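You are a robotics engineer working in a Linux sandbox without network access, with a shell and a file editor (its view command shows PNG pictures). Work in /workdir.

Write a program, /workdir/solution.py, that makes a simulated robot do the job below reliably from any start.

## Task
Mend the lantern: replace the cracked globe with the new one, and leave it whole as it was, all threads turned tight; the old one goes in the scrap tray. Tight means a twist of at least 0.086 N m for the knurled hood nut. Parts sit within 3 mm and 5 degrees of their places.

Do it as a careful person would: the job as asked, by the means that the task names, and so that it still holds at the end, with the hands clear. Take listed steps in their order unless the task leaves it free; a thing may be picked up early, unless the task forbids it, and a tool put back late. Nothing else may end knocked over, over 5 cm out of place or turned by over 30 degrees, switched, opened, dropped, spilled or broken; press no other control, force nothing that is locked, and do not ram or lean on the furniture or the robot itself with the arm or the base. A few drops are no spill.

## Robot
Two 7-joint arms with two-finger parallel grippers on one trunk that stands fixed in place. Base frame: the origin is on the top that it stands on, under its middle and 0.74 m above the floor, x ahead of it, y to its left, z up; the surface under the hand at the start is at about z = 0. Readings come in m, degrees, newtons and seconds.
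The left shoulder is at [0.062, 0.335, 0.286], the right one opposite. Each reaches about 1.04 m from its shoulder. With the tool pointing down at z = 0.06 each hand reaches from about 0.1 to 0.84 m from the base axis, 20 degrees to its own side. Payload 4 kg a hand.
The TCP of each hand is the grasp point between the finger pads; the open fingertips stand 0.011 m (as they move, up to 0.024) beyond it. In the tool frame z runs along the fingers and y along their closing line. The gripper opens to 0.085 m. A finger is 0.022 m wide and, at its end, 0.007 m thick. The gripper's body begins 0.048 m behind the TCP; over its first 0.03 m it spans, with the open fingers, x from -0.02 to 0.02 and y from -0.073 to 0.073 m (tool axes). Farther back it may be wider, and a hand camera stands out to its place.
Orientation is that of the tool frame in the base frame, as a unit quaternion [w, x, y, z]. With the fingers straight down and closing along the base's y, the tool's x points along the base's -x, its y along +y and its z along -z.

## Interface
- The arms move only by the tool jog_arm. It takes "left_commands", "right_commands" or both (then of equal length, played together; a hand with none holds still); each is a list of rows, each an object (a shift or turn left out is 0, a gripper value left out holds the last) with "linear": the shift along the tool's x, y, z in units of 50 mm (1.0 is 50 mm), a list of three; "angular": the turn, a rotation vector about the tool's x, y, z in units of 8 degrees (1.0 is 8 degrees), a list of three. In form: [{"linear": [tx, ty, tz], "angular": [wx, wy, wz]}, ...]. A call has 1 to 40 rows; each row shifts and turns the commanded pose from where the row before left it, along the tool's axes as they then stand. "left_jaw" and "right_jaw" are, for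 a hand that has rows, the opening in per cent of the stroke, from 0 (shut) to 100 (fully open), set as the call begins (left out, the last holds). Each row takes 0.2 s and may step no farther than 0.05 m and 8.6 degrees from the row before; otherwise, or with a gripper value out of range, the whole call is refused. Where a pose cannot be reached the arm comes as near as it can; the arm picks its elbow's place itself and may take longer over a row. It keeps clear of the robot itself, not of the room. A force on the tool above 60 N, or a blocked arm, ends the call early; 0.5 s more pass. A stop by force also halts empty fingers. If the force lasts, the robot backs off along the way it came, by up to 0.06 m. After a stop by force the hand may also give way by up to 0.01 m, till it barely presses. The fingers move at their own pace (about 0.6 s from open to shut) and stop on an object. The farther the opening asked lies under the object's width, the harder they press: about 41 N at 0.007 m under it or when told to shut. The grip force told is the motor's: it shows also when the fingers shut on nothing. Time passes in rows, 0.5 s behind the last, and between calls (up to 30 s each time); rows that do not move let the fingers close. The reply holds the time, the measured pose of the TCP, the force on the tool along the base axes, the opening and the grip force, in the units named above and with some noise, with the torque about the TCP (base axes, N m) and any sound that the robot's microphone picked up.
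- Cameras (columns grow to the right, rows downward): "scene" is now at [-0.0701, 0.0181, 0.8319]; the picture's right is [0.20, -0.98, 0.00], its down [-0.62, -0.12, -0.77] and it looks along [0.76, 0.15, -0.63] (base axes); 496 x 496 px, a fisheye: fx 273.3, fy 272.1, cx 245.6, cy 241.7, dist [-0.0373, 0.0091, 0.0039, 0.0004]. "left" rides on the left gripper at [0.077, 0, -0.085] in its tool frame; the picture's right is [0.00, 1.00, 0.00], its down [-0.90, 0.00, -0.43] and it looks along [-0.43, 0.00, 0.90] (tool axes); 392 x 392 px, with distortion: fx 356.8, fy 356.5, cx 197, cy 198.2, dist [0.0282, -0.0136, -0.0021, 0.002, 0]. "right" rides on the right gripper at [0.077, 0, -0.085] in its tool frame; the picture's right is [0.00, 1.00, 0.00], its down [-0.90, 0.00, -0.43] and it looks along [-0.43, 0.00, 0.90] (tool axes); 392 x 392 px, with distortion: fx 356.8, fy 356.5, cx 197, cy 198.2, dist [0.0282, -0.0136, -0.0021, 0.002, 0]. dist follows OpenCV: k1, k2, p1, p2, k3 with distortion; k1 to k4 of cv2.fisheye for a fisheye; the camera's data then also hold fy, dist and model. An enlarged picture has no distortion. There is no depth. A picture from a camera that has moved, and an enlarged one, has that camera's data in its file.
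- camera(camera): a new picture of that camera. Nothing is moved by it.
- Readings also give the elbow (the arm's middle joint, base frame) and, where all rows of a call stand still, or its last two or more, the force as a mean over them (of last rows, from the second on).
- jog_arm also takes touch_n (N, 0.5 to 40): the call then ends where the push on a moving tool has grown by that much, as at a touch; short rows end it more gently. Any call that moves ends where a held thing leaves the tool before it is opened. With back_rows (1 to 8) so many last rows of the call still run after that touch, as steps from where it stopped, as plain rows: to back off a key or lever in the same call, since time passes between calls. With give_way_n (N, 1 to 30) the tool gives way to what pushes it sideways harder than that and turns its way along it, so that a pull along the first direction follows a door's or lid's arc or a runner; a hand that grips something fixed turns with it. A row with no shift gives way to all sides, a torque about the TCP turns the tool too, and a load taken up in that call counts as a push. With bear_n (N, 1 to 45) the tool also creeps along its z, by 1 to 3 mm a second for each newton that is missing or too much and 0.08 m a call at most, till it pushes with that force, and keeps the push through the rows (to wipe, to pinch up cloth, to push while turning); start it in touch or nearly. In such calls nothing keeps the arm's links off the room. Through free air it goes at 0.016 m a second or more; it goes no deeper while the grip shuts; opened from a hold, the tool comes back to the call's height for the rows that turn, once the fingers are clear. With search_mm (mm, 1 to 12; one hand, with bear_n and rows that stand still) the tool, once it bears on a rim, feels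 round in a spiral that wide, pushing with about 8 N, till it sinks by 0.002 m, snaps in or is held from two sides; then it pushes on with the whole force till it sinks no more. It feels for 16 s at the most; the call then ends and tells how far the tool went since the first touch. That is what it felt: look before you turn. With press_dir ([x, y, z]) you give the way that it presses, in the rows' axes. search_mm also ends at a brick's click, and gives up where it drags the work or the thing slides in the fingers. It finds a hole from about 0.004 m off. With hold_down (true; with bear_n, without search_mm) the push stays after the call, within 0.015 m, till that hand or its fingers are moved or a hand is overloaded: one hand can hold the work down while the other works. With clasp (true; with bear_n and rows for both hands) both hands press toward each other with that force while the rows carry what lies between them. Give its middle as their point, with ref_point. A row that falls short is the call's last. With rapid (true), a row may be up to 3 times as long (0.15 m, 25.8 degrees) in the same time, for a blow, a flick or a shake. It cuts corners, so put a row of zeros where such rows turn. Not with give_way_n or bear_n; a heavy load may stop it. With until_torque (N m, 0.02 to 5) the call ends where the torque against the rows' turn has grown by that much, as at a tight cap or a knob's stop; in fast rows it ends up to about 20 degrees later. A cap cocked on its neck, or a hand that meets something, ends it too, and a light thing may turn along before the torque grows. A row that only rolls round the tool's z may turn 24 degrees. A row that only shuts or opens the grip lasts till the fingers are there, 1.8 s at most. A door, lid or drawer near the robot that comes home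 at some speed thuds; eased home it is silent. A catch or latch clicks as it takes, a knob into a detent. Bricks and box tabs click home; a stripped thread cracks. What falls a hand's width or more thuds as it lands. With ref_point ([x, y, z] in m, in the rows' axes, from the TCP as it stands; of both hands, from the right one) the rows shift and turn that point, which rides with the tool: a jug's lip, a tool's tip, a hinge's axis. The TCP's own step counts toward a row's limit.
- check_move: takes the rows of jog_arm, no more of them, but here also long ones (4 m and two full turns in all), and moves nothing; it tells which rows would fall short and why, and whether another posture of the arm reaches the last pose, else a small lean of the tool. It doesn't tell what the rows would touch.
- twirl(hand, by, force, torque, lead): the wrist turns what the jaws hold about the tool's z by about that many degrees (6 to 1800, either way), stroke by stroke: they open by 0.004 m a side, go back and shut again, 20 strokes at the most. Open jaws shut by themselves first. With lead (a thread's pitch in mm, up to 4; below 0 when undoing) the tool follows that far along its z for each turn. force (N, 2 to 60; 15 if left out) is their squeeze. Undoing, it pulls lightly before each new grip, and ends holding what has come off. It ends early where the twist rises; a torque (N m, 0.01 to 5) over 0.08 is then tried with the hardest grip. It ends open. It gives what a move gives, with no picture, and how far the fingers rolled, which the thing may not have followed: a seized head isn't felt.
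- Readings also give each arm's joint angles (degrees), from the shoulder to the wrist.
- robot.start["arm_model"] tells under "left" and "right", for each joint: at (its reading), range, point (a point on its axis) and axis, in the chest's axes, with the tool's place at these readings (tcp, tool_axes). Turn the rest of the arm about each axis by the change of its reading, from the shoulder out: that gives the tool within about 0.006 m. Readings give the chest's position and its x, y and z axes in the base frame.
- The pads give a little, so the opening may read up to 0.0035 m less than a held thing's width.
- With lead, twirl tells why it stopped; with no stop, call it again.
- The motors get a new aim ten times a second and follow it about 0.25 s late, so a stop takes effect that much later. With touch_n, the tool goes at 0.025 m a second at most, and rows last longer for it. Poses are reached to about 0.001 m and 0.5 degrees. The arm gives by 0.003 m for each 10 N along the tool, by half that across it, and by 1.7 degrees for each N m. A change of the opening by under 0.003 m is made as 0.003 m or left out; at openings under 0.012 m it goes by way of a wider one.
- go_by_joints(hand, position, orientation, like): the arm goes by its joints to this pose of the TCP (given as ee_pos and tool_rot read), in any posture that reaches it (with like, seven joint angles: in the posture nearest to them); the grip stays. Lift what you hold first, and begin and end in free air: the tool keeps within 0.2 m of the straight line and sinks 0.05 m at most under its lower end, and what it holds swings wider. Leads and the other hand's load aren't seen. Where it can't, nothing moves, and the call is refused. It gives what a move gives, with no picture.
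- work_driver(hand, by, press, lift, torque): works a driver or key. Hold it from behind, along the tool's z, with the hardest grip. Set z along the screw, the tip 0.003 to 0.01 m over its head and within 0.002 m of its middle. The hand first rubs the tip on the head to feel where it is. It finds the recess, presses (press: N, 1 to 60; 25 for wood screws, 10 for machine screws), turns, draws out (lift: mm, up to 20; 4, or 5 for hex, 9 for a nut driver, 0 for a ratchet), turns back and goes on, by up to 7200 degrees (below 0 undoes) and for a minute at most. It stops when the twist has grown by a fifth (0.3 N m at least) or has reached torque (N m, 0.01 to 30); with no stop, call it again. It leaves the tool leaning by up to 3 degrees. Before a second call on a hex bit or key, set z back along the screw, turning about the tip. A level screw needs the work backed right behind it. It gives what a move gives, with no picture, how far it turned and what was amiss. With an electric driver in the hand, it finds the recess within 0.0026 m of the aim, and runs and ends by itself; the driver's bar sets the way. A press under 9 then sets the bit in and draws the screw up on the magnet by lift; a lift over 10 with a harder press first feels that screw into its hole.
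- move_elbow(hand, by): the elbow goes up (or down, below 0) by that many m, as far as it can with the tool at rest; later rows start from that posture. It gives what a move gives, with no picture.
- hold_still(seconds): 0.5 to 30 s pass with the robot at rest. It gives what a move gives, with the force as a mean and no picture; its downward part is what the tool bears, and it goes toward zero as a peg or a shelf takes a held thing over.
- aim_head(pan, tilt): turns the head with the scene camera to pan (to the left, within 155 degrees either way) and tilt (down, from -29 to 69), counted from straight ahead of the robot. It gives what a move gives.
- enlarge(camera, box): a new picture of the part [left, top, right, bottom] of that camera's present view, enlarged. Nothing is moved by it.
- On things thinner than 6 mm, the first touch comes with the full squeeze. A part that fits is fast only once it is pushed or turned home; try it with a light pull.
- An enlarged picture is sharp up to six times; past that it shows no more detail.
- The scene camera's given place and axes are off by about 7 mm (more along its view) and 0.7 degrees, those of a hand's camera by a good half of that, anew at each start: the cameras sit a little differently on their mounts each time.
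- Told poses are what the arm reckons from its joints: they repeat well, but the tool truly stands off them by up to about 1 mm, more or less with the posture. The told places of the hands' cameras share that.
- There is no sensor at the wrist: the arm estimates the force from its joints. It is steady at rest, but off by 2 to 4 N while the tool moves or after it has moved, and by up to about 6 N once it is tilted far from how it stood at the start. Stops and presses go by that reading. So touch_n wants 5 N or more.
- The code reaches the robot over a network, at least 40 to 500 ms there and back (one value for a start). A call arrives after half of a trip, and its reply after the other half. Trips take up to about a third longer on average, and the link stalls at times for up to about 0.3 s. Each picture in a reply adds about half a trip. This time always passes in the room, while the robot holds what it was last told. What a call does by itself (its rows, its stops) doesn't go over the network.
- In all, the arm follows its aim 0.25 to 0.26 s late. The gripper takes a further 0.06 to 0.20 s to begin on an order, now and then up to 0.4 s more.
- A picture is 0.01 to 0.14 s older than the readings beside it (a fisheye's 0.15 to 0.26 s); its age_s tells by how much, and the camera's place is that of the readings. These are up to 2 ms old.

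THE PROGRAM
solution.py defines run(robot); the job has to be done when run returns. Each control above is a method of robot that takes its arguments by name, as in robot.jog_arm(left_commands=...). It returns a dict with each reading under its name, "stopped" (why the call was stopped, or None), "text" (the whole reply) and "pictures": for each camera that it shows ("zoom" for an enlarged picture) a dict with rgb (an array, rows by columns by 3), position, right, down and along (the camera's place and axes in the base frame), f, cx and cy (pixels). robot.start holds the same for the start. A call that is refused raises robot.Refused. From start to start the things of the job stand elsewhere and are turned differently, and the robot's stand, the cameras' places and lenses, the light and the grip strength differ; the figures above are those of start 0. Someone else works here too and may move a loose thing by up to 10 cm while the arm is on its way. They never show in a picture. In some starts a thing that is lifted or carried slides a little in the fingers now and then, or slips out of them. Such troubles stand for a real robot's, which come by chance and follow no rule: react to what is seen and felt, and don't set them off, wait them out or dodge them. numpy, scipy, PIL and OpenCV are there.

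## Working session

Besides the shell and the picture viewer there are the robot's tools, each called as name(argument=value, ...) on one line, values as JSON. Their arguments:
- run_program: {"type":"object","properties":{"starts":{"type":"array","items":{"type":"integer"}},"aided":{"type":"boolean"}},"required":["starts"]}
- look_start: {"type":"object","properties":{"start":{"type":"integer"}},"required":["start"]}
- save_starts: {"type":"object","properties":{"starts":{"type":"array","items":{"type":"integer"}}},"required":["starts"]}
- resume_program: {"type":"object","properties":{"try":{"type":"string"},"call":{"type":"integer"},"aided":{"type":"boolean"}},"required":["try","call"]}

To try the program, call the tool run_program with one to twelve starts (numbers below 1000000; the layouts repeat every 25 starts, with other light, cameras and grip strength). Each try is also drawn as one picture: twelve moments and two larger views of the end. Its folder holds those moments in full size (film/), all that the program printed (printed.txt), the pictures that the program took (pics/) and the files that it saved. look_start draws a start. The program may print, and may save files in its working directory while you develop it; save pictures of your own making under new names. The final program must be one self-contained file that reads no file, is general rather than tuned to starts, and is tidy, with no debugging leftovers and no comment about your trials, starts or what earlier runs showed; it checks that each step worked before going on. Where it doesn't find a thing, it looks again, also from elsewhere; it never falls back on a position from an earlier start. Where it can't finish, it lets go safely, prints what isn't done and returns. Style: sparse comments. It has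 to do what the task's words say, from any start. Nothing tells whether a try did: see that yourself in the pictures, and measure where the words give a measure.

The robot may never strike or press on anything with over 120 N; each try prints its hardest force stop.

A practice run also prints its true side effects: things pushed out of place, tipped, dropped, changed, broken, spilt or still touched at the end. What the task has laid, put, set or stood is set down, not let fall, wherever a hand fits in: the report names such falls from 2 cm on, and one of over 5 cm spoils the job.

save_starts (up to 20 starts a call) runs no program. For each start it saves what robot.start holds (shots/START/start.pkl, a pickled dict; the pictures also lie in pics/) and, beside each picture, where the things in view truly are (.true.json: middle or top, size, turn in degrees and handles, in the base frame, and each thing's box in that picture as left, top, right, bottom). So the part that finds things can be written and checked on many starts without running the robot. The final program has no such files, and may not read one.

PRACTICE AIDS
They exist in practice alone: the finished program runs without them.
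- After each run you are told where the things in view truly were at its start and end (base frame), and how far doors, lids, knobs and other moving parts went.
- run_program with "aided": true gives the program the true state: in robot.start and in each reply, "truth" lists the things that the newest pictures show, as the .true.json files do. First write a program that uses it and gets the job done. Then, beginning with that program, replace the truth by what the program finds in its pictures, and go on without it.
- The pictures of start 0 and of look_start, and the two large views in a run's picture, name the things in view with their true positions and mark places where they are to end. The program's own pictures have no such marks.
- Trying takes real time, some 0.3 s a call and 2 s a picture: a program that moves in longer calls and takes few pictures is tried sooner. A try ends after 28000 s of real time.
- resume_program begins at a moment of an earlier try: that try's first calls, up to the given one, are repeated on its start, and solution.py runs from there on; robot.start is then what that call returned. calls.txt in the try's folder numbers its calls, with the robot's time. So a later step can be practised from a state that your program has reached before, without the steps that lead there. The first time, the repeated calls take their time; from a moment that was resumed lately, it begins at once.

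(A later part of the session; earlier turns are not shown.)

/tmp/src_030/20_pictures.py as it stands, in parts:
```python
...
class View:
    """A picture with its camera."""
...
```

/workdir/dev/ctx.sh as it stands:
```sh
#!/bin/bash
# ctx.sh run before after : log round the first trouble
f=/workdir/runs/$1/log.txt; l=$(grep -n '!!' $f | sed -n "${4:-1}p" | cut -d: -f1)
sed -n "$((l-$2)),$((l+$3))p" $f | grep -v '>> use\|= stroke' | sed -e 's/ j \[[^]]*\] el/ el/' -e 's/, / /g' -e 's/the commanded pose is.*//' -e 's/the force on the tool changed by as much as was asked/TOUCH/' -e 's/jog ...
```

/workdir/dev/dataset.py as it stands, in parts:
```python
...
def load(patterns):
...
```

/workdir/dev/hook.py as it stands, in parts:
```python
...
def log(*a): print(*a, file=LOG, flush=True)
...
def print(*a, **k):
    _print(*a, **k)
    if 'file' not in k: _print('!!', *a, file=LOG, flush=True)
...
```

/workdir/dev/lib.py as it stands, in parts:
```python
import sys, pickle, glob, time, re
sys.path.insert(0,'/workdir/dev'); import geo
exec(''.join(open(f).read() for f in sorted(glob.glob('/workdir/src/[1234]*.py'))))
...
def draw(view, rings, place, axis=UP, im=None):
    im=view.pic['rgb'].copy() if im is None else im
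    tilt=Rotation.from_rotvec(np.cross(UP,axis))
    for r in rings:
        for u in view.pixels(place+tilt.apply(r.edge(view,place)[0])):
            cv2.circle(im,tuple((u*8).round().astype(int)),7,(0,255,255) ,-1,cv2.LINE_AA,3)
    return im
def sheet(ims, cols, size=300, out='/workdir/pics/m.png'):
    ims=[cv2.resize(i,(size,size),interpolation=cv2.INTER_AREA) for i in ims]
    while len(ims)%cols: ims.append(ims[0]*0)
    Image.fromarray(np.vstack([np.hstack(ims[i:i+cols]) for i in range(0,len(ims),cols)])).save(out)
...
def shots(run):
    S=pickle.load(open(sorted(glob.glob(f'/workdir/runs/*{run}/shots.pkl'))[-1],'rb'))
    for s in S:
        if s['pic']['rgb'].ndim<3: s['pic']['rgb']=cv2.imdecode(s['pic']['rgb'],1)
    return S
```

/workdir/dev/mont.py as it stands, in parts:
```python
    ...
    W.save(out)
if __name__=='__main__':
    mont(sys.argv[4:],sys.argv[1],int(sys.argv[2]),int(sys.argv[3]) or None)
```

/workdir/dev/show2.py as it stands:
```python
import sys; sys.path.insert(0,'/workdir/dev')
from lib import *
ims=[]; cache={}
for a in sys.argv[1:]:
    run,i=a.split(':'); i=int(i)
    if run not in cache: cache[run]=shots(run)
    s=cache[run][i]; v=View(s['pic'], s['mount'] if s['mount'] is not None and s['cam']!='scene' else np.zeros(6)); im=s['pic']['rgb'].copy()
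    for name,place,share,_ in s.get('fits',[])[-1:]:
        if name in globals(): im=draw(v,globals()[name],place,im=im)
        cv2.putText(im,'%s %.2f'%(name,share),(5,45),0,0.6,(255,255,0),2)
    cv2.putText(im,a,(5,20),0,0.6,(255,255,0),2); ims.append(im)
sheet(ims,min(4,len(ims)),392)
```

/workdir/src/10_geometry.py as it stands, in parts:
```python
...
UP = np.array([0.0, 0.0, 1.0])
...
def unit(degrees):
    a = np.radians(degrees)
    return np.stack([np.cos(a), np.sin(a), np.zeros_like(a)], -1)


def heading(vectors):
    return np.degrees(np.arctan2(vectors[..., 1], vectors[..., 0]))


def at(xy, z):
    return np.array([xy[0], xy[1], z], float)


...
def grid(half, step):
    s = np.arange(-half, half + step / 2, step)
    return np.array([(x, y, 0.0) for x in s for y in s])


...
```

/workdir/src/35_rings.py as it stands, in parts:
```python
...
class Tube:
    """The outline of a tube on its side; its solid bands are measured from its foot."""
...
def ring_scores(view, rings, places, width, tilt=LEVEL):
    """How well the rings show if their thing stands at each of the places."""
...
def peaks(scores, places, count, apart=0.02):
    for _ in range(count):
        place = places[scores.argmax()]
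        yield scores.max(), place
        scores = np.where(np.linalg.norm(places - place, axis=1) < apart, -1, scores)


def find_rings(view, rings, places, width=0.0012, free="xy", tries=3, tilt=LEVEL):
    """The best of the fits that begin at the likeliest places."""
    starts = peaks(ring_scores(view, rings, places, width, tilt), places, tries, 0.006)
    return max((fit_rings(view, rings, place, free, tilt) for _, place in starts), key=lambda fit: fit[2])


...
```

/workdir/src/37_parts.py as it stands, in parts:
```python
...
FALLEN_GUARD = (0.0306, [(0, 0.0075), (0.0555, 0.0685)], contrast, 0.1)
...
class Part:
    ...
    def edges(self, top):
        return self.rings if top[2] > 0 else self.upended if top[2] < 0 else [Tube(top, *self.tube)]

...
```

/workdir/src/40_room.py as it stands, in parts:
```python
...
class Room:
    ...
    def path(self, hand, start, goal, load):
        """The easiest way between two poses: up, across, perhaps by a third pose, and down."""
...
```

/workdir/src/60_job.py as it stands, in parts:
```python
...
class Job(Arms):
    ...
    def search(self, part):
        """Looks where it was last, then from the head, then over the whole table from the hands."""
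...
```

run_program(starts=[525,528,531,549], aided=true)

```text
start 525: the program ran to its end; ended at 1188 s after 543 calls; force stops 0; side effects: none; picture: runs/031_start525/film.png
truly, at the start (base frame, m): lantern burner middle [0.404, 0.038, 0.089], turned -91.0 degrees; new globe middle [0.413, 0.283, 0.033], turned 56.0 degrees; globe guard middle [0.404, 0.038, 0.11], turned -91.0 degrees; lantern hood middle [0.404, 0.038, 0.155], turned -91.0 degrees; knurled hood nut middle [0.404, 0.038, 0.175], turned -91.0 degrees; cracked globe middle [0.404, 0.038, 0.109], turned -91.0 degrees; scrap tray top [0.36, -0.27, 0.004], turned -90.0 degrees; scrap tray middle [0.36, -0.27, 0.013], turned -90.0 degrees; lantern leaflet middle [0.657, -0.129, 0.133], turned -98.0 degrees
truly, at the end (base frame, m): 
truly, parts that move: starch caddy lid turns from 0 (shut) to 105 (open) degrees: -0 at the start, -0 to -0 on the way, -0 at the end
trying again: the guard lies otherwise
trying again: the guard lies otherwise
trying again: the guard is not between the fingers
trying again: the guard is not where it was
trying again: the cracked globe is not where it was
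trying again: the new globe is not where it was
trying again: the guard is not where it was
trying again: the guard is not where it was

start 528: the program ran to its end; ended at 899 s after 444 calls; force stops 0; side effects: none; picture: runs/031_start528/film.png
truly, at the start (base frame, m): lantern burner middle [0.469, 0.013, 0.089], turned 177.0 degrees; new globe middle [0.616, 0.099, 0.033], turned -96.0 degrees; globe guard middle [0.469, 0.013, 0.11], turned 177.0 degrees; lantern hood middle [0.469, 0.013, 0.155], turned 177.0 degrees; knurled hood nut middle [0.469, 0.013, 0.175], turned 177.0 degrees; cracked globe middle [0.469, 0.013, 0.109], turned 177.0 degrees; scrap tray top [0.18, -0.01, 0.004], turned -180.0 degrees; lantern leaflet middle [0.573, -0.249, 0.133], turned 179.0 degrees; scrap tray middle [0.18, -0.01, 0.013], turned -180.0 degrees
truly, at the end (base frame, m): lantern burner middle [0.463, 0.013, 0.089], turned 171.0 degrees; new globe middle [0.616, 0.099, 0.033], turned -96.0 degrees; globe guard middle [0.219, -0.246, 0.031], turned 14.0 degrees; lantern hood middle [0.598, 0.283, 0.014], turned 170.0 degrees; cracked globe middle [0.464, 0.014, 0.109], turned 168.0 degrees; scrap tray top [0.18, -0.01, 0.004], turned -180.0 degrees
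trying again: the guard is not where it was
trying again: the guard is not where it was
trying again: the guard is not where it was
trying again: the guard is not where it was
trying again: the guard is not where it was
trying again: the guard is not where it was
giving up: the guard is not where it was
not done: the nut is not in its place at the lantern
not done: the hood is not in its place at the lantern
not done: the guard is not in its place at the lantern
not done: the cracked globe is not in its place at the tray
not done: the new globe is not in its place at the lantern
not done: the nut has not been turned tight

start 531: the program ran to its end; ended at 403 s after 156 calls; force stops 0; side effects: none; picture: runs/031_start531/film.png
truly, at the start (base frame, m): lantern burner middle [0.302, 0.157, 0.089], turned -121.0 degrees; new globe middle [0.242, 0.313, 0.033], turned 162.0 degrees; globe guard middle [0.302, 0.157, 0.11], turned -121.0 degrees; lantern hood middle [0.302, 0.157, 0.155], turned -121.0 degrees; knurled hood nut middle [0.302, 0.157, 0.175], turned -121.0 degrees; cracked globe middle [0.302, 0.157, 0.109], turned -121.0 degrees; scrap tray top [0.064, -0.163, 0.004], turned -135.0 degrees; lantern leaflet middle [0.509, -0.064, 0.133], turned -132.0 degrees
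truly, at the end (base frame, m): 
trying again: no hand can stand the guard up
trying again: no hand can stand the guard up
trying again: no hand can stand the guard up
trying again: no hand can stand the guard up
trying again: no hand can stand the guard up
trying again: no hand can stand the guard up
giving up: no hand can stand the guard up
not done: the nut is not in its place at the lantern
not done: the hood is not in its place at the lantern
not done: the guard is not in its place at the lantern
not done: the cracked globe is not in its place at the tray
not done: the new globe is not in its place at the lantern
not done: the nut has not been turned tight

start 549: the program ran to its end; ended at 467 s after 202 calls; force stops 0; side effects: none; picture: runs/031_start549/film.png
truly, at the start (base frame, m): lantern burner middle [0.264, 0.073, 0.089], turned -130.0 degrees; new globe middle [0.221, 0.336, 0.033], turned -64.0 degrees; globe guard middle [0.264, 0.073, 0.11], turned -130.0 degrees; lantern hood middle [0.264, 0.073, 0.155], turned -130.0 degrees; knurled hood nut middle [0.264, 0.073, 0.175], turned -130.0 degrees; cracked globe middle [0.264, 0.073, 0.109], turned -130.0 degrees; scrap tray top [0.31, -0.32, 0.004], turned -90.0 degrees; lantern leaflet middle [0.566, -0.147, 0.133], turned -86.0 degrees; scrap tray middle [0.31, -0.32, 0.013], turned -90.0 degrees
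truly, at the end (base frame, m): lantern burner middle [0.264, 0.072, 0.089], turned -130.0 degrees; new globe middle [0.221, 0.336, 0.033], turned -64.0 degrees; globe guard middle [0.148, -0.306, 0.034], turned -8.0 degrees; lantern hood middle [0.105, 0.153, 0.014], turned -130.0 degrees; knurled hood nut middle [0.313, -0.118, 0.007], turned -29.0 degrees; cracked globe middle [0.264, 0.072, 0.109], turned -130.0 degrees; scrap tray top [0.31, -0.32, 0.004], turned -90.0 degrees
truly, parts that move: starch caddy lid turns from 0 (shut) to 105 (open) degrees: -0 at the start, -0 to -0 on the way, -0 at the end
trying again: stopped in row 28 (right hand): the held thing left the tool; the commanded pose is now the measured one
trying again: no hand can bring the guard to the tray
trying again: no hand can bring the guard to the tray
trying again: no hand can bring the guard to the tray
trying again: no hand can bring the guard to the tray
trying again: no hand can bring the guard to the tray
trying again: no hand can bring the guard to the tray
giving up: no hand can bring the guard to the tray
not done: the nut is not in its place at the lantern
not done: the hood is not in its place at the lantern
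not done: the guard is not in its place at the lantern
not done: the cracked globe is not in its place at the tray
not done: the new globe is not in its place at the lantern
not done: the nut has not been turned tight
```

```bash
cd /workdir; cat > dev/fl.sh <<'E'
#!/bin/bash
# fallen-part view of a log
f=/workdir/runs/$1/log.txt; l=$(grep -n '## DROPPED\|!!' $f | head -1 | cut -d: -f1)
sed -n "$l,\$p" $f | python3 -c "
import sys,re
pic='';acc=[]
for l in sys.stdin:
    l=l.rstrip()
    if l.startswith('  pic'): pic=l.split()[1]+l.split()[2][0]; continue
    m=re.match(r'  = sighting .*-> \((\S+), \[(\S+), (\S+), \S+\], \[(\S+), (\S+), (\S+)\]',l)
    if m:
        import math; a=[float(x) for x in m.groups()]
        acc.append('%s:%.2f(%.3f,%.3f)%s'%(pic,a[0],a[1],a[2],'U' if a[5]>0 else 'D' if a[5]<0 else round(math.degrees(math.atan2(a[4],a[3]))))); continue
    if re.search(r'^##|^!!|TRUE|>> (tip|lift|pick |put)',l):
        if acc: print('     S',' '.join(acc)); acc=[]
        print(l.replace(', ',' ')[:150])
"
E
chmod +x dev/fl.sh; dev/fl.sh 031_start525 | head -120
```

```text
## DROPPED guard
   TRUE G[0.263 0.425 0.031] y-101.0 t90; O[0.405 0.039 0.109] y-90.0 t0
     S 38l:0.59(0.272,0.409)U 39l:0.53(0.272,0.410)U 40l:0.90(0.264,0.426)169 41l:0.80(0.264,0.426)169 42l:0.48(0.275,0.412)D 43l:0.49(0.272,0.418)D
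>> tip (guard)
     S 44l:0.62(0.264,0.426)169
>> lift (guard -102 [0.2429 0.43 0.104 -11.0 -12.0])
   TRUE G[0.633 0.487 0.031] y-76.0 t90
     S 46l:0.45(0.643,0.486)U 47l:0.47(0.631,0.487)U 48l:0.69(0.634,0.488)-167 49l:0.78(0.634,0.488)-167 50l:0.47(0.631,0.484)D 51l:0.44(0.642,0.488)D
>> tip (guard)
     S 52l:0.51(0.633,0.486)17
!! trying again: the guard lies otherwise
>> tip (guard)
     S 53l:0.71(0.633,0.488)-166
!! trying again: the guard lies otherwise
>> tip (guard)
     S 54l:0.69(0.633,0.488)-166
>> lift (guard -40 [0.6129 0.4827 0.104 14.0 50.0])
   TRUE G[0.309 0.416 0.034] y11.0 t0
     S 56l:0.90(0.310,0.416)U 57l:0.51(0.318,0.404)U 58l:0.32(0.302,0.430)-56 59l:0.32(0.311,0.416)121 60l:0.41(0.314,0.409)D 61l:0.45(0.316,0.404)D
## STANDS guard
>> pick (guard left 0)
   TRUE G[0.34 0.335 0.034] y8.0 t0
!! trying again: the guard is not between the fingers
>> pick (guard left 0)
!! trying again: the guard is not where it was
     S 66l:0.56(0.341,0.335)U 67l:0.26(0.322,0.511)U 68l:0.20(0.323,0.534)-12 69l:0.15(0.321,0.375)117 70l:0.29(0.340,0.337)D 71l:0.29(0.341,0.338)D 78s:0.34(0.360,0.044)U 79s:0.34(0.351,0.059)U 80s:0.45(0.354,0.058)U 81s:0.37(0.346,0.336)36 82s:0.36(0.346,0.336)36 83s:0.29(0.545,0.030)144 84s:0.32(0.361,0.032)D 85s:0.34(0.361,0.062)D 86s:0.44(0.555,-0.089)D 88l:0.90(0.342,0.336)U 89l:0.94(0.342,0.335)U 90l:0.32(0.334,0.338)59 91l:0.30(0.334,0.341)46 92l:0.52(0.342,0.336)D 93l:0.53(0.342,0.336)D
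>> pick (guard left 0)
>> lift (guard 0 [0.3402 0.3352 0.1383 -20.0361 0.0])
## DROPPED guard
   TRUE G[0.226 0.419 0.031] y87.0 t90
     S 97l:0.53(0.223,0.412)U 98l:0.49(0.223,0.413)U 99l:0.86(0.227,0.420)177 100l:0.83(0.227,0.420)176 101l:0.45(0.237,0.425)D 102l:0.52(0.236,0.412)D
>> tip (guard)
     S 103l:0.67(0.227,0.420)177
>> lift (guard -115 [0.2062 0.4209 0.104 -3.0 -25.0])
   TRUE G[0.26 0.213 0.031] y-117.0 t90
     S 105l:0.49(0.253,0.204)U 106l:0.51(0.258,0.215)U 107l:0.89(0.262,0.213)153 108l:0.90(0.262,0.213)153 109l:0.43(0.257,0.210)D 110l:0.42(0.257,0.211)D
>> tip (guard)
     S 111r:0.77(0.265,0.212)153
>> lift (guard -90 [0.2464 0.222 0.104 -27.0 0.0])
   TRUE G[0.254 0.285 0.031] y-18.0 t90
     S 113r:0.49(0.269,0.277)U 114r:0.44(0.273,0.275)U 115r:0.81(0.259,0.283)-108 116r:0.79(0.259,0.284)-108 117r:0.39(0.271,0.286)D 118r:0.34(0.260,0.275)D
>> tip (guard)
     S 119r:0.77(0.253,0.288)-109
>> lift (guard -40 [0.2465 0.2681 0.104 71.0 50.0])
   TRUE G[0.213 -0.065 0.034] y51.0 t0
     S 121r:0.99(0.217,-0.067)U 122r:0.42(0.226,-0.073)U 123r:0.26(0.216,-0.062)-138 124r:0.27(0.210,-0.053)27 125r:0.38(0.226,-0.071)D 126r:0.38(0.225,-0.068)D
## STANDS guard
>> pick (guard right 0)
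>> lift (guard 0 [0.2138 -0.061 0.1387 59.3334 0.0])
## DROPPED guard
   TRUE G[0.248 -0.067 0.034] y-35.0 t0
     S 130r:0.92(0.253,-0.070)U 131r:0.92(0.253,-0.069)U 132r:0.21(0.257,-0.053)-16 133r:0.23(0.265,-0.070)99 134r:0.39(0.253,-0.070)D 135r:0.38(0.253,-0.070)D
## STANDS guard
>> pick (cracked globe left 0)
>> lift (cracked globe 0 [0.4046 0.0396 0.249 -40.9643 0.0])
## DROPPED cracked globe
   TRUE O[0.309 0.27 0.025] y12.0 t90
     S 140l:0.10(0.293,0.323)U 141l:0.07(0.314,0.328)U 142l:0.12(0.310,0.311)-103 143l:0.08(0.097,0.344)-108 150s:0.17(0.576,0.273)U 151s:0.15(0.566,0.284)U 152s:0.22(0.351,0.059)U 153s:0.67(0.313,0.273)-77 154s:0.36(0.314,-0.294)88 155s:0.69(0.313,0.273)103
>> tip (cracked globe)
     S 156l:0.49(0.309,0.271)102
!! trying again: the cracked globe is not where it was
     S 158l:0.27(0.309,0.258)U 159l:0.27(0.307,0.273)U 160l:0.99(0.309,0.271)-78 161l:0.94(0.309,0.271)103
>> tip (cracked globe)
     S 162l:0.84(0.309,0.269)103
>> lift (cracked globe -25 [0.3045 0.2876 0.0985 -77.0 65.0])
     S 164l:1.00(0.313,0.446)U 165l:1.00(0.313,0.446)U 166l:0.22(0.315,0.445)107 167l:0.16(0.317,0.443)-69
## STANDS cracked globe
>> pick (new globe left 0)
>> lift (new globe 0 [0.413 0.2844 0.1301 -8.1462 0.0])
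## DROPPED new globe
     S 171l:0.37(0.555,0.280)U 172l:0.36(0.556,0.272)U 173l:0.17(0.534,0.271)86 174l:0.16(0.560,0.334)-132 181s:0.34(0.285,0.412)U 182s:0.38(0.223,-0.054)U 183s:0.17(0.559,0.063)U 184s:0.89(0.372,0.142)76 185s:0.93(0.372,0.142)76 186s:0.41(0.369,-0.313)-1
>> tip (new globe)
     S 187l:0.48(0.370,0.140)76
!! trying again: the new globe is not where it was
     S 189l:0.39(0.386,0.106)U 190l:0.30(0.469,0.040)U 191l:0.93(0.372,0.140)77 192l:1.00(0.372,0.140)76
>> tip (new globe)
     S 193l:0.54(0.370,0.140)-105
>> lift (new globe 65 [0.3755 0.1586 0.0985 75.0 -25.0])
     S 195l:1.00(0.651,0.444)U 196l:1.00(0.651,0.444)U 197l:0.29(0.641,0.461)-61 198l:0.26(0.645,0.439)-87
## STANDS new globe
>> pick (guard left 0)
>> lift (guard 0 [0.2484 -0.0666 0.1383 -65.0918 0.0])
## DROPPED guard
     S 202l:0.51(0.345,0.306)U 203l:0.49(0.354,0.316)U 204l:0.72(0.354,0.329)78 205l:0.49(0.354,0.340)-95 206l:0.50(0.356,0.327)D 207l:0.49(0.356,0.326)D
>> tip (guard)
     S 208l:0.31(0.352,0.314)-2
!! trying again: the guard is not where it was
     S 210l:0.53(0.357,0.313)U 211l:0.56(0.360,0.331)U 212l:0.53(0.355,0.328)76 213l:0.48(0.348,0.324)-11 214l:0.45(0.350,0.313)D 215l:0.47(0.352,0.331)D 222s:0.41(0.361,0.033)U 223s:0.38(0.351,0.056)U 224s:0.37(0.354,0.063)U 225s:0.48(0.356,0.329)77 226s:0.60(0.356,0.328)77 227s:0.48(0.351,0.328)78 228s:0.38(0.359,0.035)D 229s:0.36(0.362,0.046)D 230s:0.45(0.555,-0.089)D 232l:0.54(0.352,0.319)U 233l:0.43(0.357,0.331)U 234l:0.73(0.354,0.328)78 235l:0.49(0.356,0.327)81 236l:0.46(0.354,0.332)D 237l:0.47(0.355,0.331)D
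>> tip (guard)
     S 238l:0.32(0.346,0.316)158
!! trying again: the guard is not where it was
     S 240l:0.50(0.347,0.311)U 241l:0.51(0.357,0.312)U 242l:0.80(0.354,0.329)78 243l:0.65(0.354,0.329)79 244l:0.46(0.352,0.314)D 245l:0.49(0.357,0.330)D
>> tip (guard)
     S 246l:0.66(0.353,0.328)79
>> lift (guard 90 [0.3571 0.3482 0.104 79.0 0.0])
     S 248l:0.48(0.386,0.269)U 249l:0.48(0.385,0.269)U 250l:0.77(0.382,0.274)-12 251l:0.82(0.382,0.274)-11 252l:0.49(0.390,0.267)D 253l:0.50(0.382,0.262)D
>> tip (guard)
     S 254l:0.55(0.384,0.276)-16
>> lift (guard 50 [0.4039 0.2697 0.104 -16.0 -40.0])
     S 256l:1.00(0.184,-0.215)U 257l:0.99(0.184,-0.215)U 258l:0.36(0.188,-0.221)15 259l:0.36(0.179,-0.204)16 260l:0.41(0.195,-0.211)D 261l:0.41(0.184,-0.215)D
## STANDS guard
```

```bash
cd /workdir && dev/fl.sh 031_start531 | head -20; echo; dev/fl.sh 031_start549 | head -24; echo; dev/fl.sh 031_start528 | cut -c1-400 | head -50
```

```text
## DROPPED guard
     S 40r:0.54(0.373,-0.415)U 41r:0.49(0.376,-0.410)U 42r:0.43(0.387,-0.451)7 43r:0.48(0.396,-0.430)104 44r:0.88(0.387,-0.430)D 45r:0.46(0.384,-0.428)D
>> tip (guard)
!! trying again: no hand can stand the guard up
>> tip (guard)
!! trying again: no hand can stand the guard up
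>> tip (guard)
!! trying again: no hand can stand the guard up
>> tip (guard)
!! trying again: no hand can stand the guard up
>> tip (guard)
!! trying again: no hand can stand the guard up
>> tip (guard)
!! trying again: no hand can stand the guard up
>> tip (guard)
!! giving up: no hand can stand the guard up
!! not done: the nut is not in its place at the lantern
!! not done: the hood is not in its place at the lantern
!! not done: the guard is not in its place at the lantern
!! not done: the cracked globe is not in its place at the tray

## DROPPED guard
     S 39r:0.55(0.229,-0.076)U 40r:0.52(0.230,-0.075)U 41r:0.46(0.219,-0.043)-64 42r:0.36(0.209,-0.050)-41 43r:0.68(0.234,-0.059)D 44r:0.41(0.225,-0.066)D
>> tip (guard)
>> lift (guard 238 [0.2338 -0.0587 0.125 140.0 58.0])
!! trying again: stopped in row 28 (right hand): the held thing left the tool; the commanded pose is now the measured one
   TRUE G[0.148 -0.306 0.034] y-8.0 t0
     S 47r:0.36(0.159,-0.288)U 48r:0.20(0.127,-0.250)U 49r:0.22(0.112,-0.273)-41 50r:0.22(0.133,-0.258)-67 51r:0.28(0.152,-0.287)D 52r:0.31(0.080,-0.242)D 59s:0.61(0.149,-0.303)U 60s:0.48(0.129,-0.276)U 61s:0.41(0.461,-0.118)U 62s:0.38(0.146,-0.310)31 63s:0.44(-0.091,-0.002)86 64s:0.35(0.136,-0.313)28 65s:0.42(0.140,-0.291)D 66s:0.47(0.129,-0.279)D 67s:0.43(0.463,-0.123)D 69l:0.50(0.228,0.045)U 70l:0.44(0.258,0.028)U 71l:0.40(0.247,0.052)-65 72l:0.41(0.250,0.047)-86 73l:0.36(0.248,0.021)D 74l:0.37(0.228,0.027)D 76l:0.42(0.030,-0.034)U 77l:0.39(0.009,-0.042)U 78l:0.40(0.009,-0.010)136 79l:0.37(-0.001,-0.043)95 80l:0.35(0.016,-0.031)D 81l:0.25(-0.032,-0.038)D 83l:0.95(0.149,-0.307)U 84l:0.53(0.171,-0.311)U 85l:0.31(0.140,-0.310)-84 86l:0.40(0.152,-0.308)102 87l:0.44(0.160,-0.309)D 88l:0.40(0.168,-0.310)D
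## STANDS guard
!! trying again: no hand can bring the guard to the tray
!! trying again: no hand can bring the guard to the tray
!! trying again: no hand can bring the guard to the tray
!! trying again: no hand can bring the guard to the tray
!! trying again: no hand can bring the guard to the tray
!! trying again: no hand can bring the guard to the tray
!! giving up: no hand can bring the guard to the tray
!! not done: the nut is not in its place at the lantern
!! not done: the hood is not in its place at the lantern
!! not done: the guard is not in its place at the lantern
!! not done: the cracked globe is not in its place at the tray
!! not done: the new globe is not in its place at the lantern
!! not done: the nut has not been turned tight

## DROPPED guard
   TRUE G[0.276 0.236 0.031] y-42.0 t90
     S 40l:0.47(0.281,0.235)U 41l:0.53(0.258,0.222)U 42l:0.80(0.277,0.237)47 43l:0.43(0.269,0.236)-43 44l:0.45(0.274,0.236)D 45l:0.49(0.280,0.238)D
>> tip (guard)
     S 46l:0.78(0.276,0.236)48
>> lift (guard -40 [0.2898 0.2519 0.104 -132.0 50.0])
   TRUE G[0.265 0.194 0.034] y-10.0 t0
     S 48l:1.00(0.265,0.194)U 49l:0.43(0.258,0.185)U 50l:0.28(0.275,0.197)-100 51l:0.27(0.270,0.199)-98 52l:0.40(0.265,0.194)D 53l:0.38(0.260,0.185)D
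## STANDS guard
>> pick (guard left 0)
>> lift (guard 0 [0.2651 0.1946 0.138 -34.5509 0.0])
## DROPPED guard
   TRUE G[0.135 0.229 0.031] y63.0 t90
     S 57l:0.48(0.145,0.223)U 58l:0.49(0.129,0.220)U 59l:0.60(0.135,0.229)154 60l:0.81(0.135,0.229)153 61l:0.43(0.141,0.218)D 62l:0.43(0.102,0.233)D
>> tip (guard)
     S 63r:0.42(0.133,0.242)-8
!! trying again: the guard is not where it was
     S 65r:0.44(0.137,0.219)U 66r:0.49(0.152,0.224)U 67r:0.42(0.139,0.221)-20 68r:0.41(0.144,0.221)151 69r:0.46(0.149,0.214)D 70r:0.38(0.109,0.234)D 77s:0.28(0.929,-0.405)U 78s:0.26(0.917,-0.388)U 79s:0.32(0.529,0.014)U 80s:0.38(0.137,0.223)152 81s:0.37(-0.061,-0.007)-81 82s:0.35(0.434,0.008)91 83s:0.24(0.400,0.024)D 84s:0.28(0.418,-0.013)D 85s:0.29(0.418,-0.015)D 87l:0.46(0.143,0.221)U 88l:0.52(0
>> tip (guard)
     S 93r:0.43(0.139,0.247)-120
!! trying again: the guard is not where it was
     S 95r:0.46(0.149,0.213)U 96r:0.50(0.154,0.222)U 97r:0.45(0.143,0.226)-31 98r:0.36(0.140,0.220)162 99r:0.41(0.149,0.218)D 100r:0.39(0.108,0.239)D 107s:0.29(0.924,-0.404)U 108s:0.30(0.912,-0.404)U 109s:0.33(0.515,0.011)U 110s:0.39(0.137,0.223)152 111s:0.29(-0.060,-0.003)94 112s:0.29(0.433,0.006)108 113s:0.25(0.398,0.022)D 114s:0.28(0.410,-0.013)D 115s:0.26(0.419,-0.013)D 117l:0.45(0.156,0.227)U
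>> tip (guard)
     S 123r:0.38(0.137,0.252)-107
!! trying again: the guard is not where it was
     S 125r:0.50(0.138,0.220)U 126r:0.47(0.143,0.216)U 127r:0.49(0.145,0.222)152 128r:0.58(0.139,0.229)153 129r:0.45(0.151,0.222)D 130r:0.39(0.112,0.239)D 137s:0.29(0.929,-0.405)U 138s:0.29(0.912,-0.404)U 139s:0.31(0.515,0.011)U 140s:0.44(0.134,0.216)152 141s:0.41(-0.035,-0.006)-89 142s:0.30(0.089,-0.043)104 143s:0.25(0.398,0.018)D 144s:0.28(0.410,-0.013)D 145s:0.28(0.418,-0.013)D 147l:0.53(0.156,
>> tip (guard)
     S 153l:0.31(0.131,0.226)-116
!! trying again: the guard is not where it was
     S 155l:0.46(0.141,0.224)U 156l:0.40(0.147,0.234)U 157l:0.71(0.135,0.228)152 158l:0.35(0.095,0.272)119 159l:0.41(0.136,0.236)D 160l:0.32(0.108,0.254)D
>> tip (guard)
     S 161r:0.33(0.152,0.241)-142
!! trying again: the guard is not where it was
     S 163r:0.50(0.143,0.216)U 164r:0.46(0.143,0.215)U 165r:0.44(0.140,0.221)-20 166r:0.38(0.143,0.224)-29 167r:0.47(0.141,0.228)D 168r:0.41(0.131,0.232)D 175s:0.29(0.929,-0.405)U 176s:0.30(0.925,-0.403)U 177s:0.35(0.515,0.017)U 178s:0.36(0.137,0.224)152 179s:0.36(-0.037,-0.004)-80 180s:0.29(0.082,-0.042)103 181s:0.25(0.400,0.027)D 182s:0.30(0.418,-0.013)D 183s:0.29(0.418,-0.003)D 185l:0.50(0.157,
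>> tip (guard)
     S 191r:0.41(0.141,0.237)68
!! trying again: the guard is not where it was
     S 193r:0.55(0.143,0.215)U 194r:0.55(0.142,0.216)U 195r:0.41(0.144,0.224)149 196r:0.48(0.143,0.222)149 197r:0.43(0.150,0.216)D 198r:0.41(0.112,0.233)D 205s:0.28(0.924,-0.403)U 206s:0.28(0.912,-0.404)U 207s:0.34(0.399,0.027)U 208s:0.46(0.134,0.216)152 209s:0.35(-0.038,-0.004)-80 210s:0.32(0.444,0.022)-72 211s:0.27(0.400,0.024)D 212s:0.28(0.418,-0.013)D 213s:0.30(0.419,-0.003)D 215l:0.53(0.157,0
>> tip (guard)
     S 221l:0.88(0.136,0.228)153
>> lift (guard -130 [0.1173 0.2378 0.104 -27.0 -40.0])
   TRUE G[0.252 0.208 0.031] y57.0 t90
     S 223l:0.44(0.244,0.203)U 224l:0.50(0.244,0.203)U 225l:0.87(0.253,0.208)147 226l:0.87(0.253,0.208)147 227l:0.40(0.256,0.198)D 228l:0.41(0.253,0.200)D
>> tip (guard)
     S 229l:0.63(0.253,0.209)146
>> lift (guard -102 [0.2354 0.2205 0.104 -34.0 -12.0])
   TRUE G[0.219 -0.246 0.031] y14.0 t90
     S 231l:0.40(0.222,-0.242)U 232l:0.46(0.221,-0.242)U 233l:0.67(0.220,-0.246)105 234l:0.79(0.220,-0.246)104 235l:0.41(0.227,-0.251)D 236l:0.42(0.221,-0.244)D
>> tip (guard)
     S 237l:0.37(0.207,-0.250)126
```

```bash
cd /workdir && python3 dev/show2.py 031_start525:65 031_start525:66 031_start525:81 031_start525:139 031_start525:170 031_start525:208 031_start525:212 031_start528:63 031_start528:67 031_start528:80 031_start531:44 031_start531:0; dev/ctx.sh 030_start504 6 14 | grep -v '^  pic'
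```

```text
   TRUE G[.459 .069 .034] y-145.0 t0
   fit GUARD [.4699 .0989 .0] share .40
  = see (GUARD [.4489 .1289 .0] .035) -> None
>> back_off ()
451.0 j3 ((right_jaw 100.0)) [.4484 .1285 .1379] [50.1 -.3] F [2.5 -.1 -.3] Tz .16 g .0852 .2 el .03 
!! trying again: the guard is not where it was
>> bring (guard lantern)
>> search (guard)
454.7 j14  [.4482 .129 .2708] [-39.7 .0] F [.9 -.8 -.1] Tz .05 g .0852 .1 el .01 
   fit GUARD [.459 .0684 -.0017] share .96
  = sighting (guard [.4589 .0689 .0] False method xyz) -> (0.9559 [.459 .0684 -.0017] None)
   fit GUARD [.3643 .0655 .002] share .57
  = sighting (guard [.3689 .0739 .0] False method xyz) -> (0.5712 [.3643 .0655 .002] None)
  = believe (guard ((0.9559 [.459 .0684 -.0017] None) (0.5712 [.3643 .0655 .002] None)) .67) -> True
  = route (guard lantern) -> (right 0 lantern [.3083 .0532 .076])
>> pick (guard right 0)
```

View /workdir/pics/m.png

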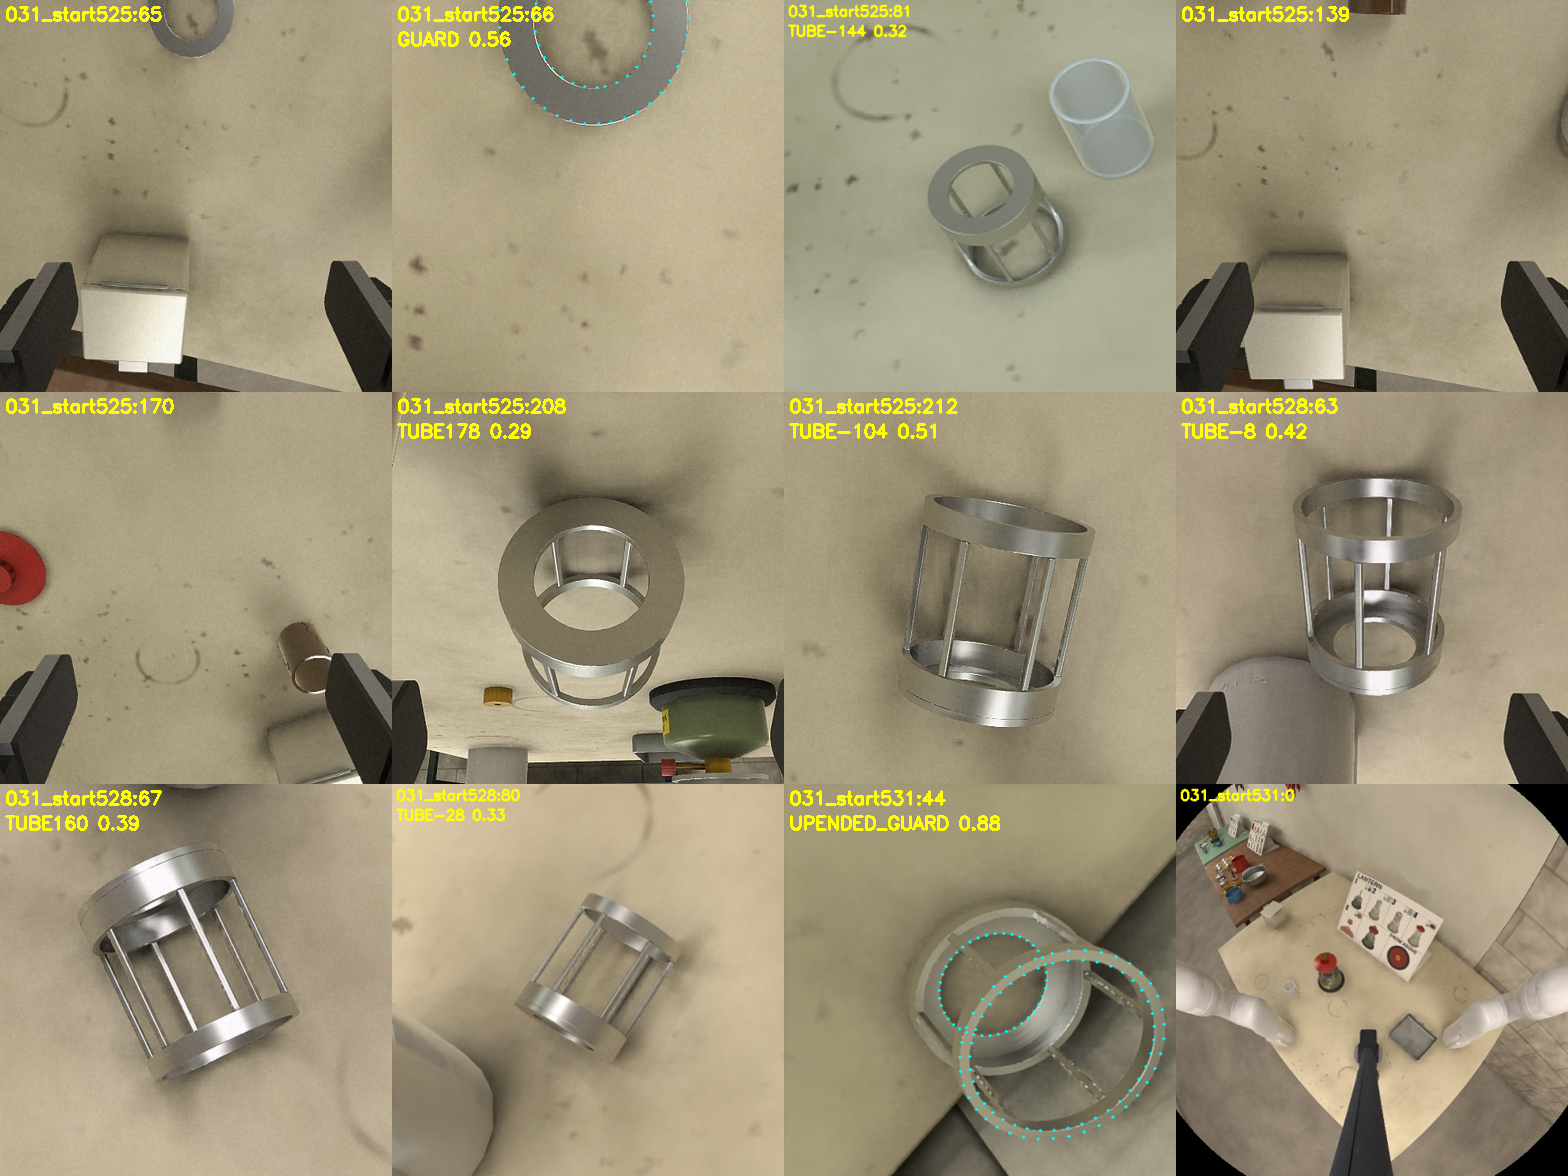

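```bash
cd /workdir && cat > dev/mk_lying.py <<'E'
import sys; sys.path.insert(0,'/workdir/dev')
from lib import *
out=[]
for f in sorted(glob.glob('/workdir/runs/03[1-9]*/shots.pkl')):
    run=f.split('/')[-2]; last=None
    for i,s in enumerate(shots(run)):
        t=next((t for t in s.get('truth') or [] if t['name']=='globe guard' and 'size' in t),None)
        if not s.get('fits') or not s['fits'][0][0].startswith('TUBE'): continue
        if run=='031_start525' and 202<=i<=246: t=dict(centre=[.354,.329,.031],yaw=168,tilt=90)
        if run=='031_start525' and 248<=i<=254: t=dict(centre=[.382,.274,.031],yaw=79,tilt=90)
        if run=='031_start525' and 136<=i<=200: continue
        start=at(s['fits'][0][3],0)
        pos=t is not None and t['tilt']==90 and np.linalg.norm(start[:2]-t['centre'][:2])<.028
        if t is not None and t['tilt']==90 and not pos and np.linalg.norm(start[:2]-t['centre'][:2])<.08: continue
        out.append(dict(id=f'{run}:{i}',pic=s['pic'],mount=s['mount'] if s['cam']!='scene' else None,cam=s['cam'],start=start,pos=pos,t=t,high=s['cam']=='scene' or s['pose'][2]>.17))
pickle.dump(out,open('/tmp/lying.pkl','wb')); print(len(out),sum(o['pos'] for o in out))
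E
python3 dev/mk_lying.py
cat > dev/t_tube.py <<'E'
import sys; sys.path.insert(0,'/workdir/dev')
from lib import *
D=pickle.load(open('/tmp/lying.pkl','rb'))
for d in D: d['v']=View(d['pic'],d['mount'] if d['mount'] is not None else np.zeros(6))
def report(name,fit,neg=True):
    t0=time.time(); R={}
    for d in D:
        if not d['pos'] and not neg: continue
        sh,f,top=fit(d); d['res']=(sh,f,top)
        if d['pos']:
            ok=abs((heading(top)-d['t']['yaw'])%180-90)<8 and np.linalg.norm(f[:2]-d['t']['centre'][:2])<(.004 if d['mount'] is not None else .016)
            R.setdefault('head' if d['cam']=='scene' else 'high' if d['high'] else 'low',[]).append((sh,ok)); d['ok']=ok
        else: R.setdefault('neg',[]).append((sh,0))
    print(name,' | '.join('%s ok %d/%d sh %s'%(k,sum(o for _,o in v),len(v),np.percentile([s for s,_ in v],[0,20,50,80,100]).round(2)) for k,v in sorted(R.items())),'%.0fs'%(time.time()-t0),flush=True)
def cur(d,edges=lambda top:[Tube(top,*FALLEN_GUARD)]):
    view,place,top=d['v'],d['start'],unit(0)
    for half, step, width, turns in ((0.024, 0.004, 0.003, np.r_[0:360:8]), (0.006, 0.001, 0.0012, np.r_[-8:9, 172:189])):
        places, tops = place + grid(half, step), unit(heading(top) + turns)
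        scores = np.array([ring_scores(view, edges(way), places, width) for way in tops])
        place, top = places[scores.max(0).argmax()], tops[scores.max(1).argmax()]
    fits = [(*find_rings(view, edges(top), place + grid(0.018, 0.0015), free='xy' if d['cam']=='scene' else 'xyz'), top) for top in (top,-top)]
    found, _, share, top = max(fits, key=lambda fit: fit[2]); return share,found,top
if __name__=='__main__': report('cur',cur)
E
python3 dev/t_tube.py
```

```text
120 78
cur head ok 3/8 sh [0.4  0.41 0.44 0.47 0.48] | high ok 43/49 sh [0.36 0.54 0.74 0.83 0.92] | low ok 10/21 sh [0.38 0.4  0.49 0.68 0.76] | neg ok 0/42 sh [0.17 0.28 0.36 0.42 0.53] 35s
```

```bash
cd /workdir && cat > /tmp/f.py <<'E'
import sys; sys.path.insert(0,'/workdir/dev')
from t_tube import *
class Cage:
    """arcs: (h, r, kind) kind: 1 near half, -1 far half, 2 far half only if that end faces the eye, 3 near half if faces"""
    def __init__(s,top,arcs,step,sides=True): s.top,s.arcs,s.channel,s.step,s.height,s.sides=top,arcs,contrast,step,.0306,sides
    def edge(self,view,places):
        sight = (view.eye - places - self.height * UP)[..., None, :]
        side = np.cross(self.top, sight); side /= np.linalg.norm(side, axis=-1, keepdims=True)
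        back=np.cross(self.top,side)
        cos, sin, _ = unit(np.linspace(-70, 70, 11)).T[..., None]; rows=[]
        for h,r,out,kind in self.arcs:
            end=h-.03425; facing=np.sign(out*(sight@self.top-end))[...,None]
            if kind=='sil': b=facing*back; rr=r
            if kind=='near': b=-back; rr=r
            if kind=='far': b=back; rr=np.where(facing>0,r,.0275)
            rows.append((end*self.top, rr*(sin*side+cos*b), out*self.top, cos*side-sin*b))
        if self.sides:
            along=(np.array([.002,.0055,.058,.062,.066])-.03425)[:,None]*self.top
            rows+=[(along,.0306*o,o,self.top) for o in (side,-side)]
        axial, radial, *ways = (np.concatenate(c, -2) for c in zip(*(np.broadcast_arrays(*row) for row in rows)))
        return axial+radial+self.height*UP,*ways
E4=[(0,-1),(.0075,1),(.0555,-1),(.0685,1)]
MODELS={'sil':[(h,.0306,o,'sil') for h,o in E4],
 'near':[(h,.0306,o,'near') for h,o in E4],
 'full':[(h,.0306,o,k) for h,o in E4 for k in ('near','far')][:-1]+[(.0685,.0306,1,'sil')]}
def multi(d,edges,step,width,dturn,K):
    view,place=d['v'],d['start']; places=place+grid(.024,step); turns=np.arange(0,360,dturn)
    sc=np.array([ring_scores(view,edges(unit(t)),places,width) for t in turns]); res=[]
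    for _,top in peaks(sc.max(1),unit(turns),K,0.4):
        i=np.argmin(np.linalg.norm(unit(turns)-top,axis=1)); pl=places[sc[i].argmax()]+grid(.008,.001); tops=unit(heading(top)+np.r_[-6:7:1.5])
        s2=np.array([ring_scores(view,edges(t),pl,.001) for t in tops]); top=tops[s2.max(1).argmax()]
        f,_,sh=find_rings(view,edges(top),pl,free='xy' if d['cam']=='scene' else 'xyz'); res.append((sh,f,top))
    return max(res,key=lambda r:r[0])
if __name__=='__main__':
  for n,m in MODELS.items():
    e=lambda top:[Cage(top,m,.1)]
    if n!='sil': report(n,lambda d:cur(d,e),False)
    report(n+' multi',lambda d:multi(d,e,.003,.0017,8,3))
E
python3 /tmp/f.py
```

```text
sil multi head ok 3/8 sh [0.39 0.42 0.44 0.48 0.52] | high ok 45/49 sh [0.39 0.58 0.74 0.83 0.89] | low ok 13/21 sh [0.33 0.45 0.61 0.71 0.75] | neg ok 0/42 sh [0.18 0.29 0.36 0.44 0.53] 51s
near head ok 5/8 sh [0.32 0.37 0.41 0.42 0.42] | high ok 38/49 sh [0.34 0.42 0.69 0.83 0.92] | low ok 9/21 sh [0.35 0.39 0.51 0.75 0.85] 22s
near multi head ok 2/8 sh [0.45 0.48 0.52 0.54 0.62] | high ok 41/49 sh [0.36 0.51 0.7  0.79 0.9 ] | low ok 12/21 sh [0.4  0.46 0.67 0.79 0.9 ] | neg ok 0/42 sh [0.22 0.29 0.36 0.42 0.53] 51s
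full head ok 7/8 sh [0.32 0.34 0.37 0.49 0.58] | high ok 41/49 sh [0.35 0.43 0.65 0.76 0.87] | low ok 13/21 sh [0.3  0.4  0.54 0.66 0.77] 37s
full multi head ok 4/8 sh [0.33 0.34 0.38 0.46 0.5 ] | high ok 45/49 sh [0.39 0.52 0.66 0.73 0.79] | low ok 14/21 sh [0.34 0.4  0.58 0.7  0.83] | neg ok 0/42 sh [0.18 0.3  0.35 0.39 0.43] 82s
```

```bash
cd /workdir && cat > /tmp/g.py <<'E'
import sys; sys.path.insert(0,'/tmp')
from f import *
e=lambda top:[Cage(top,MODELS['full'],.1)]
report('x',lambda d:multi(d,e,.003,.0017,8,3),False)
ims=[]
for d in D:
    if d['pos'] and (not d['ok'] or d['res'][0]<.5):
        sh,f,top=d['res']; im=draw(d['v'],e(top),f); cv2.putText(im,'%s %.2f %s'%(d['id'][-7:],sh,'cal' if d['mount'] is not None else ''),(5,20),0,.6,(255,255,0),2); ims.append(im)
        print(d['id'],d['cam'],np.round((f-at(d['t']['centre'],0))*1000),round(heading(top)),d['t']['yaw']+90)
sheet(ims[:20],5,330)
E
python3 /tmp/g.py
```

```text
x head ok 4/8 sh [0.33 0.34 0.38 0.46 0.5 ] | high ok 45/49 sh [0.39 0.52 0.66 0.73 0.79] | low ok 14/21 sh [0.34 0.4  0.58 0.7  0.83] 52s
031_start525:208 left [  5. -21.  -1.] -28 258
031_start525:225 scene [ -7. -12.   0.] 78 258
031_start525:226 scene [ -6. -12.   0.] 78 258
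031_start525:238 left [18. -0.  0.] -142 258
031_start525:254 left [2. 2. 0.] -16 169
031_start528:63 right [-5. 30. -0.] -119 153.0
031_start528:67 right [ 6. -5. -4.] 156 153.0
031_start528:68 right [12. -3.  5.] 154 153.0
031_start528:80 scene [ -4. -19.   0.] 154 153.0
031_start528:93 right [10. 30. -1.] -120 153.0
031_start528:97 right [  6. -11.   1.] 162 153.0
031_start528:98 right [ 7. -5. -3.] 156 153.0
031_start528:110 scene [ -4. -19.   0.] -109 153.0
031_start528:123 right [ 1. -6. -1.] 142 153.0
031_start528:127 right [  4. -10.  -2.] 162 153.0
031_start528:128 right [ 16. -11.  -1.] -112 153.0
031_start528:140 scene [ -2. -28.   0.] 59 153.0
031_start528:153 left [ 3. 17. -0.] -157 153.0
031_start528:161 right [11. 29.  0.] -122 153.0
031_start528:165 right [ 5. -9. -4.] 162 153.0
031_start528:166 right [ 7. -4. -4.] 156 153.0
031_start528:178 scene [ -0. -13.   0.] 154 153.0
031_start528:191 right [ 3. -4.  1.] 149 153.0
031_start528:195 right [ 6. -5. -3.] 156 153.0
031_start528:196 right [ 7. -4. -3.] 156 153.0
031_start528:208 scene [ -9. -25.   0.] 59 153.0
```

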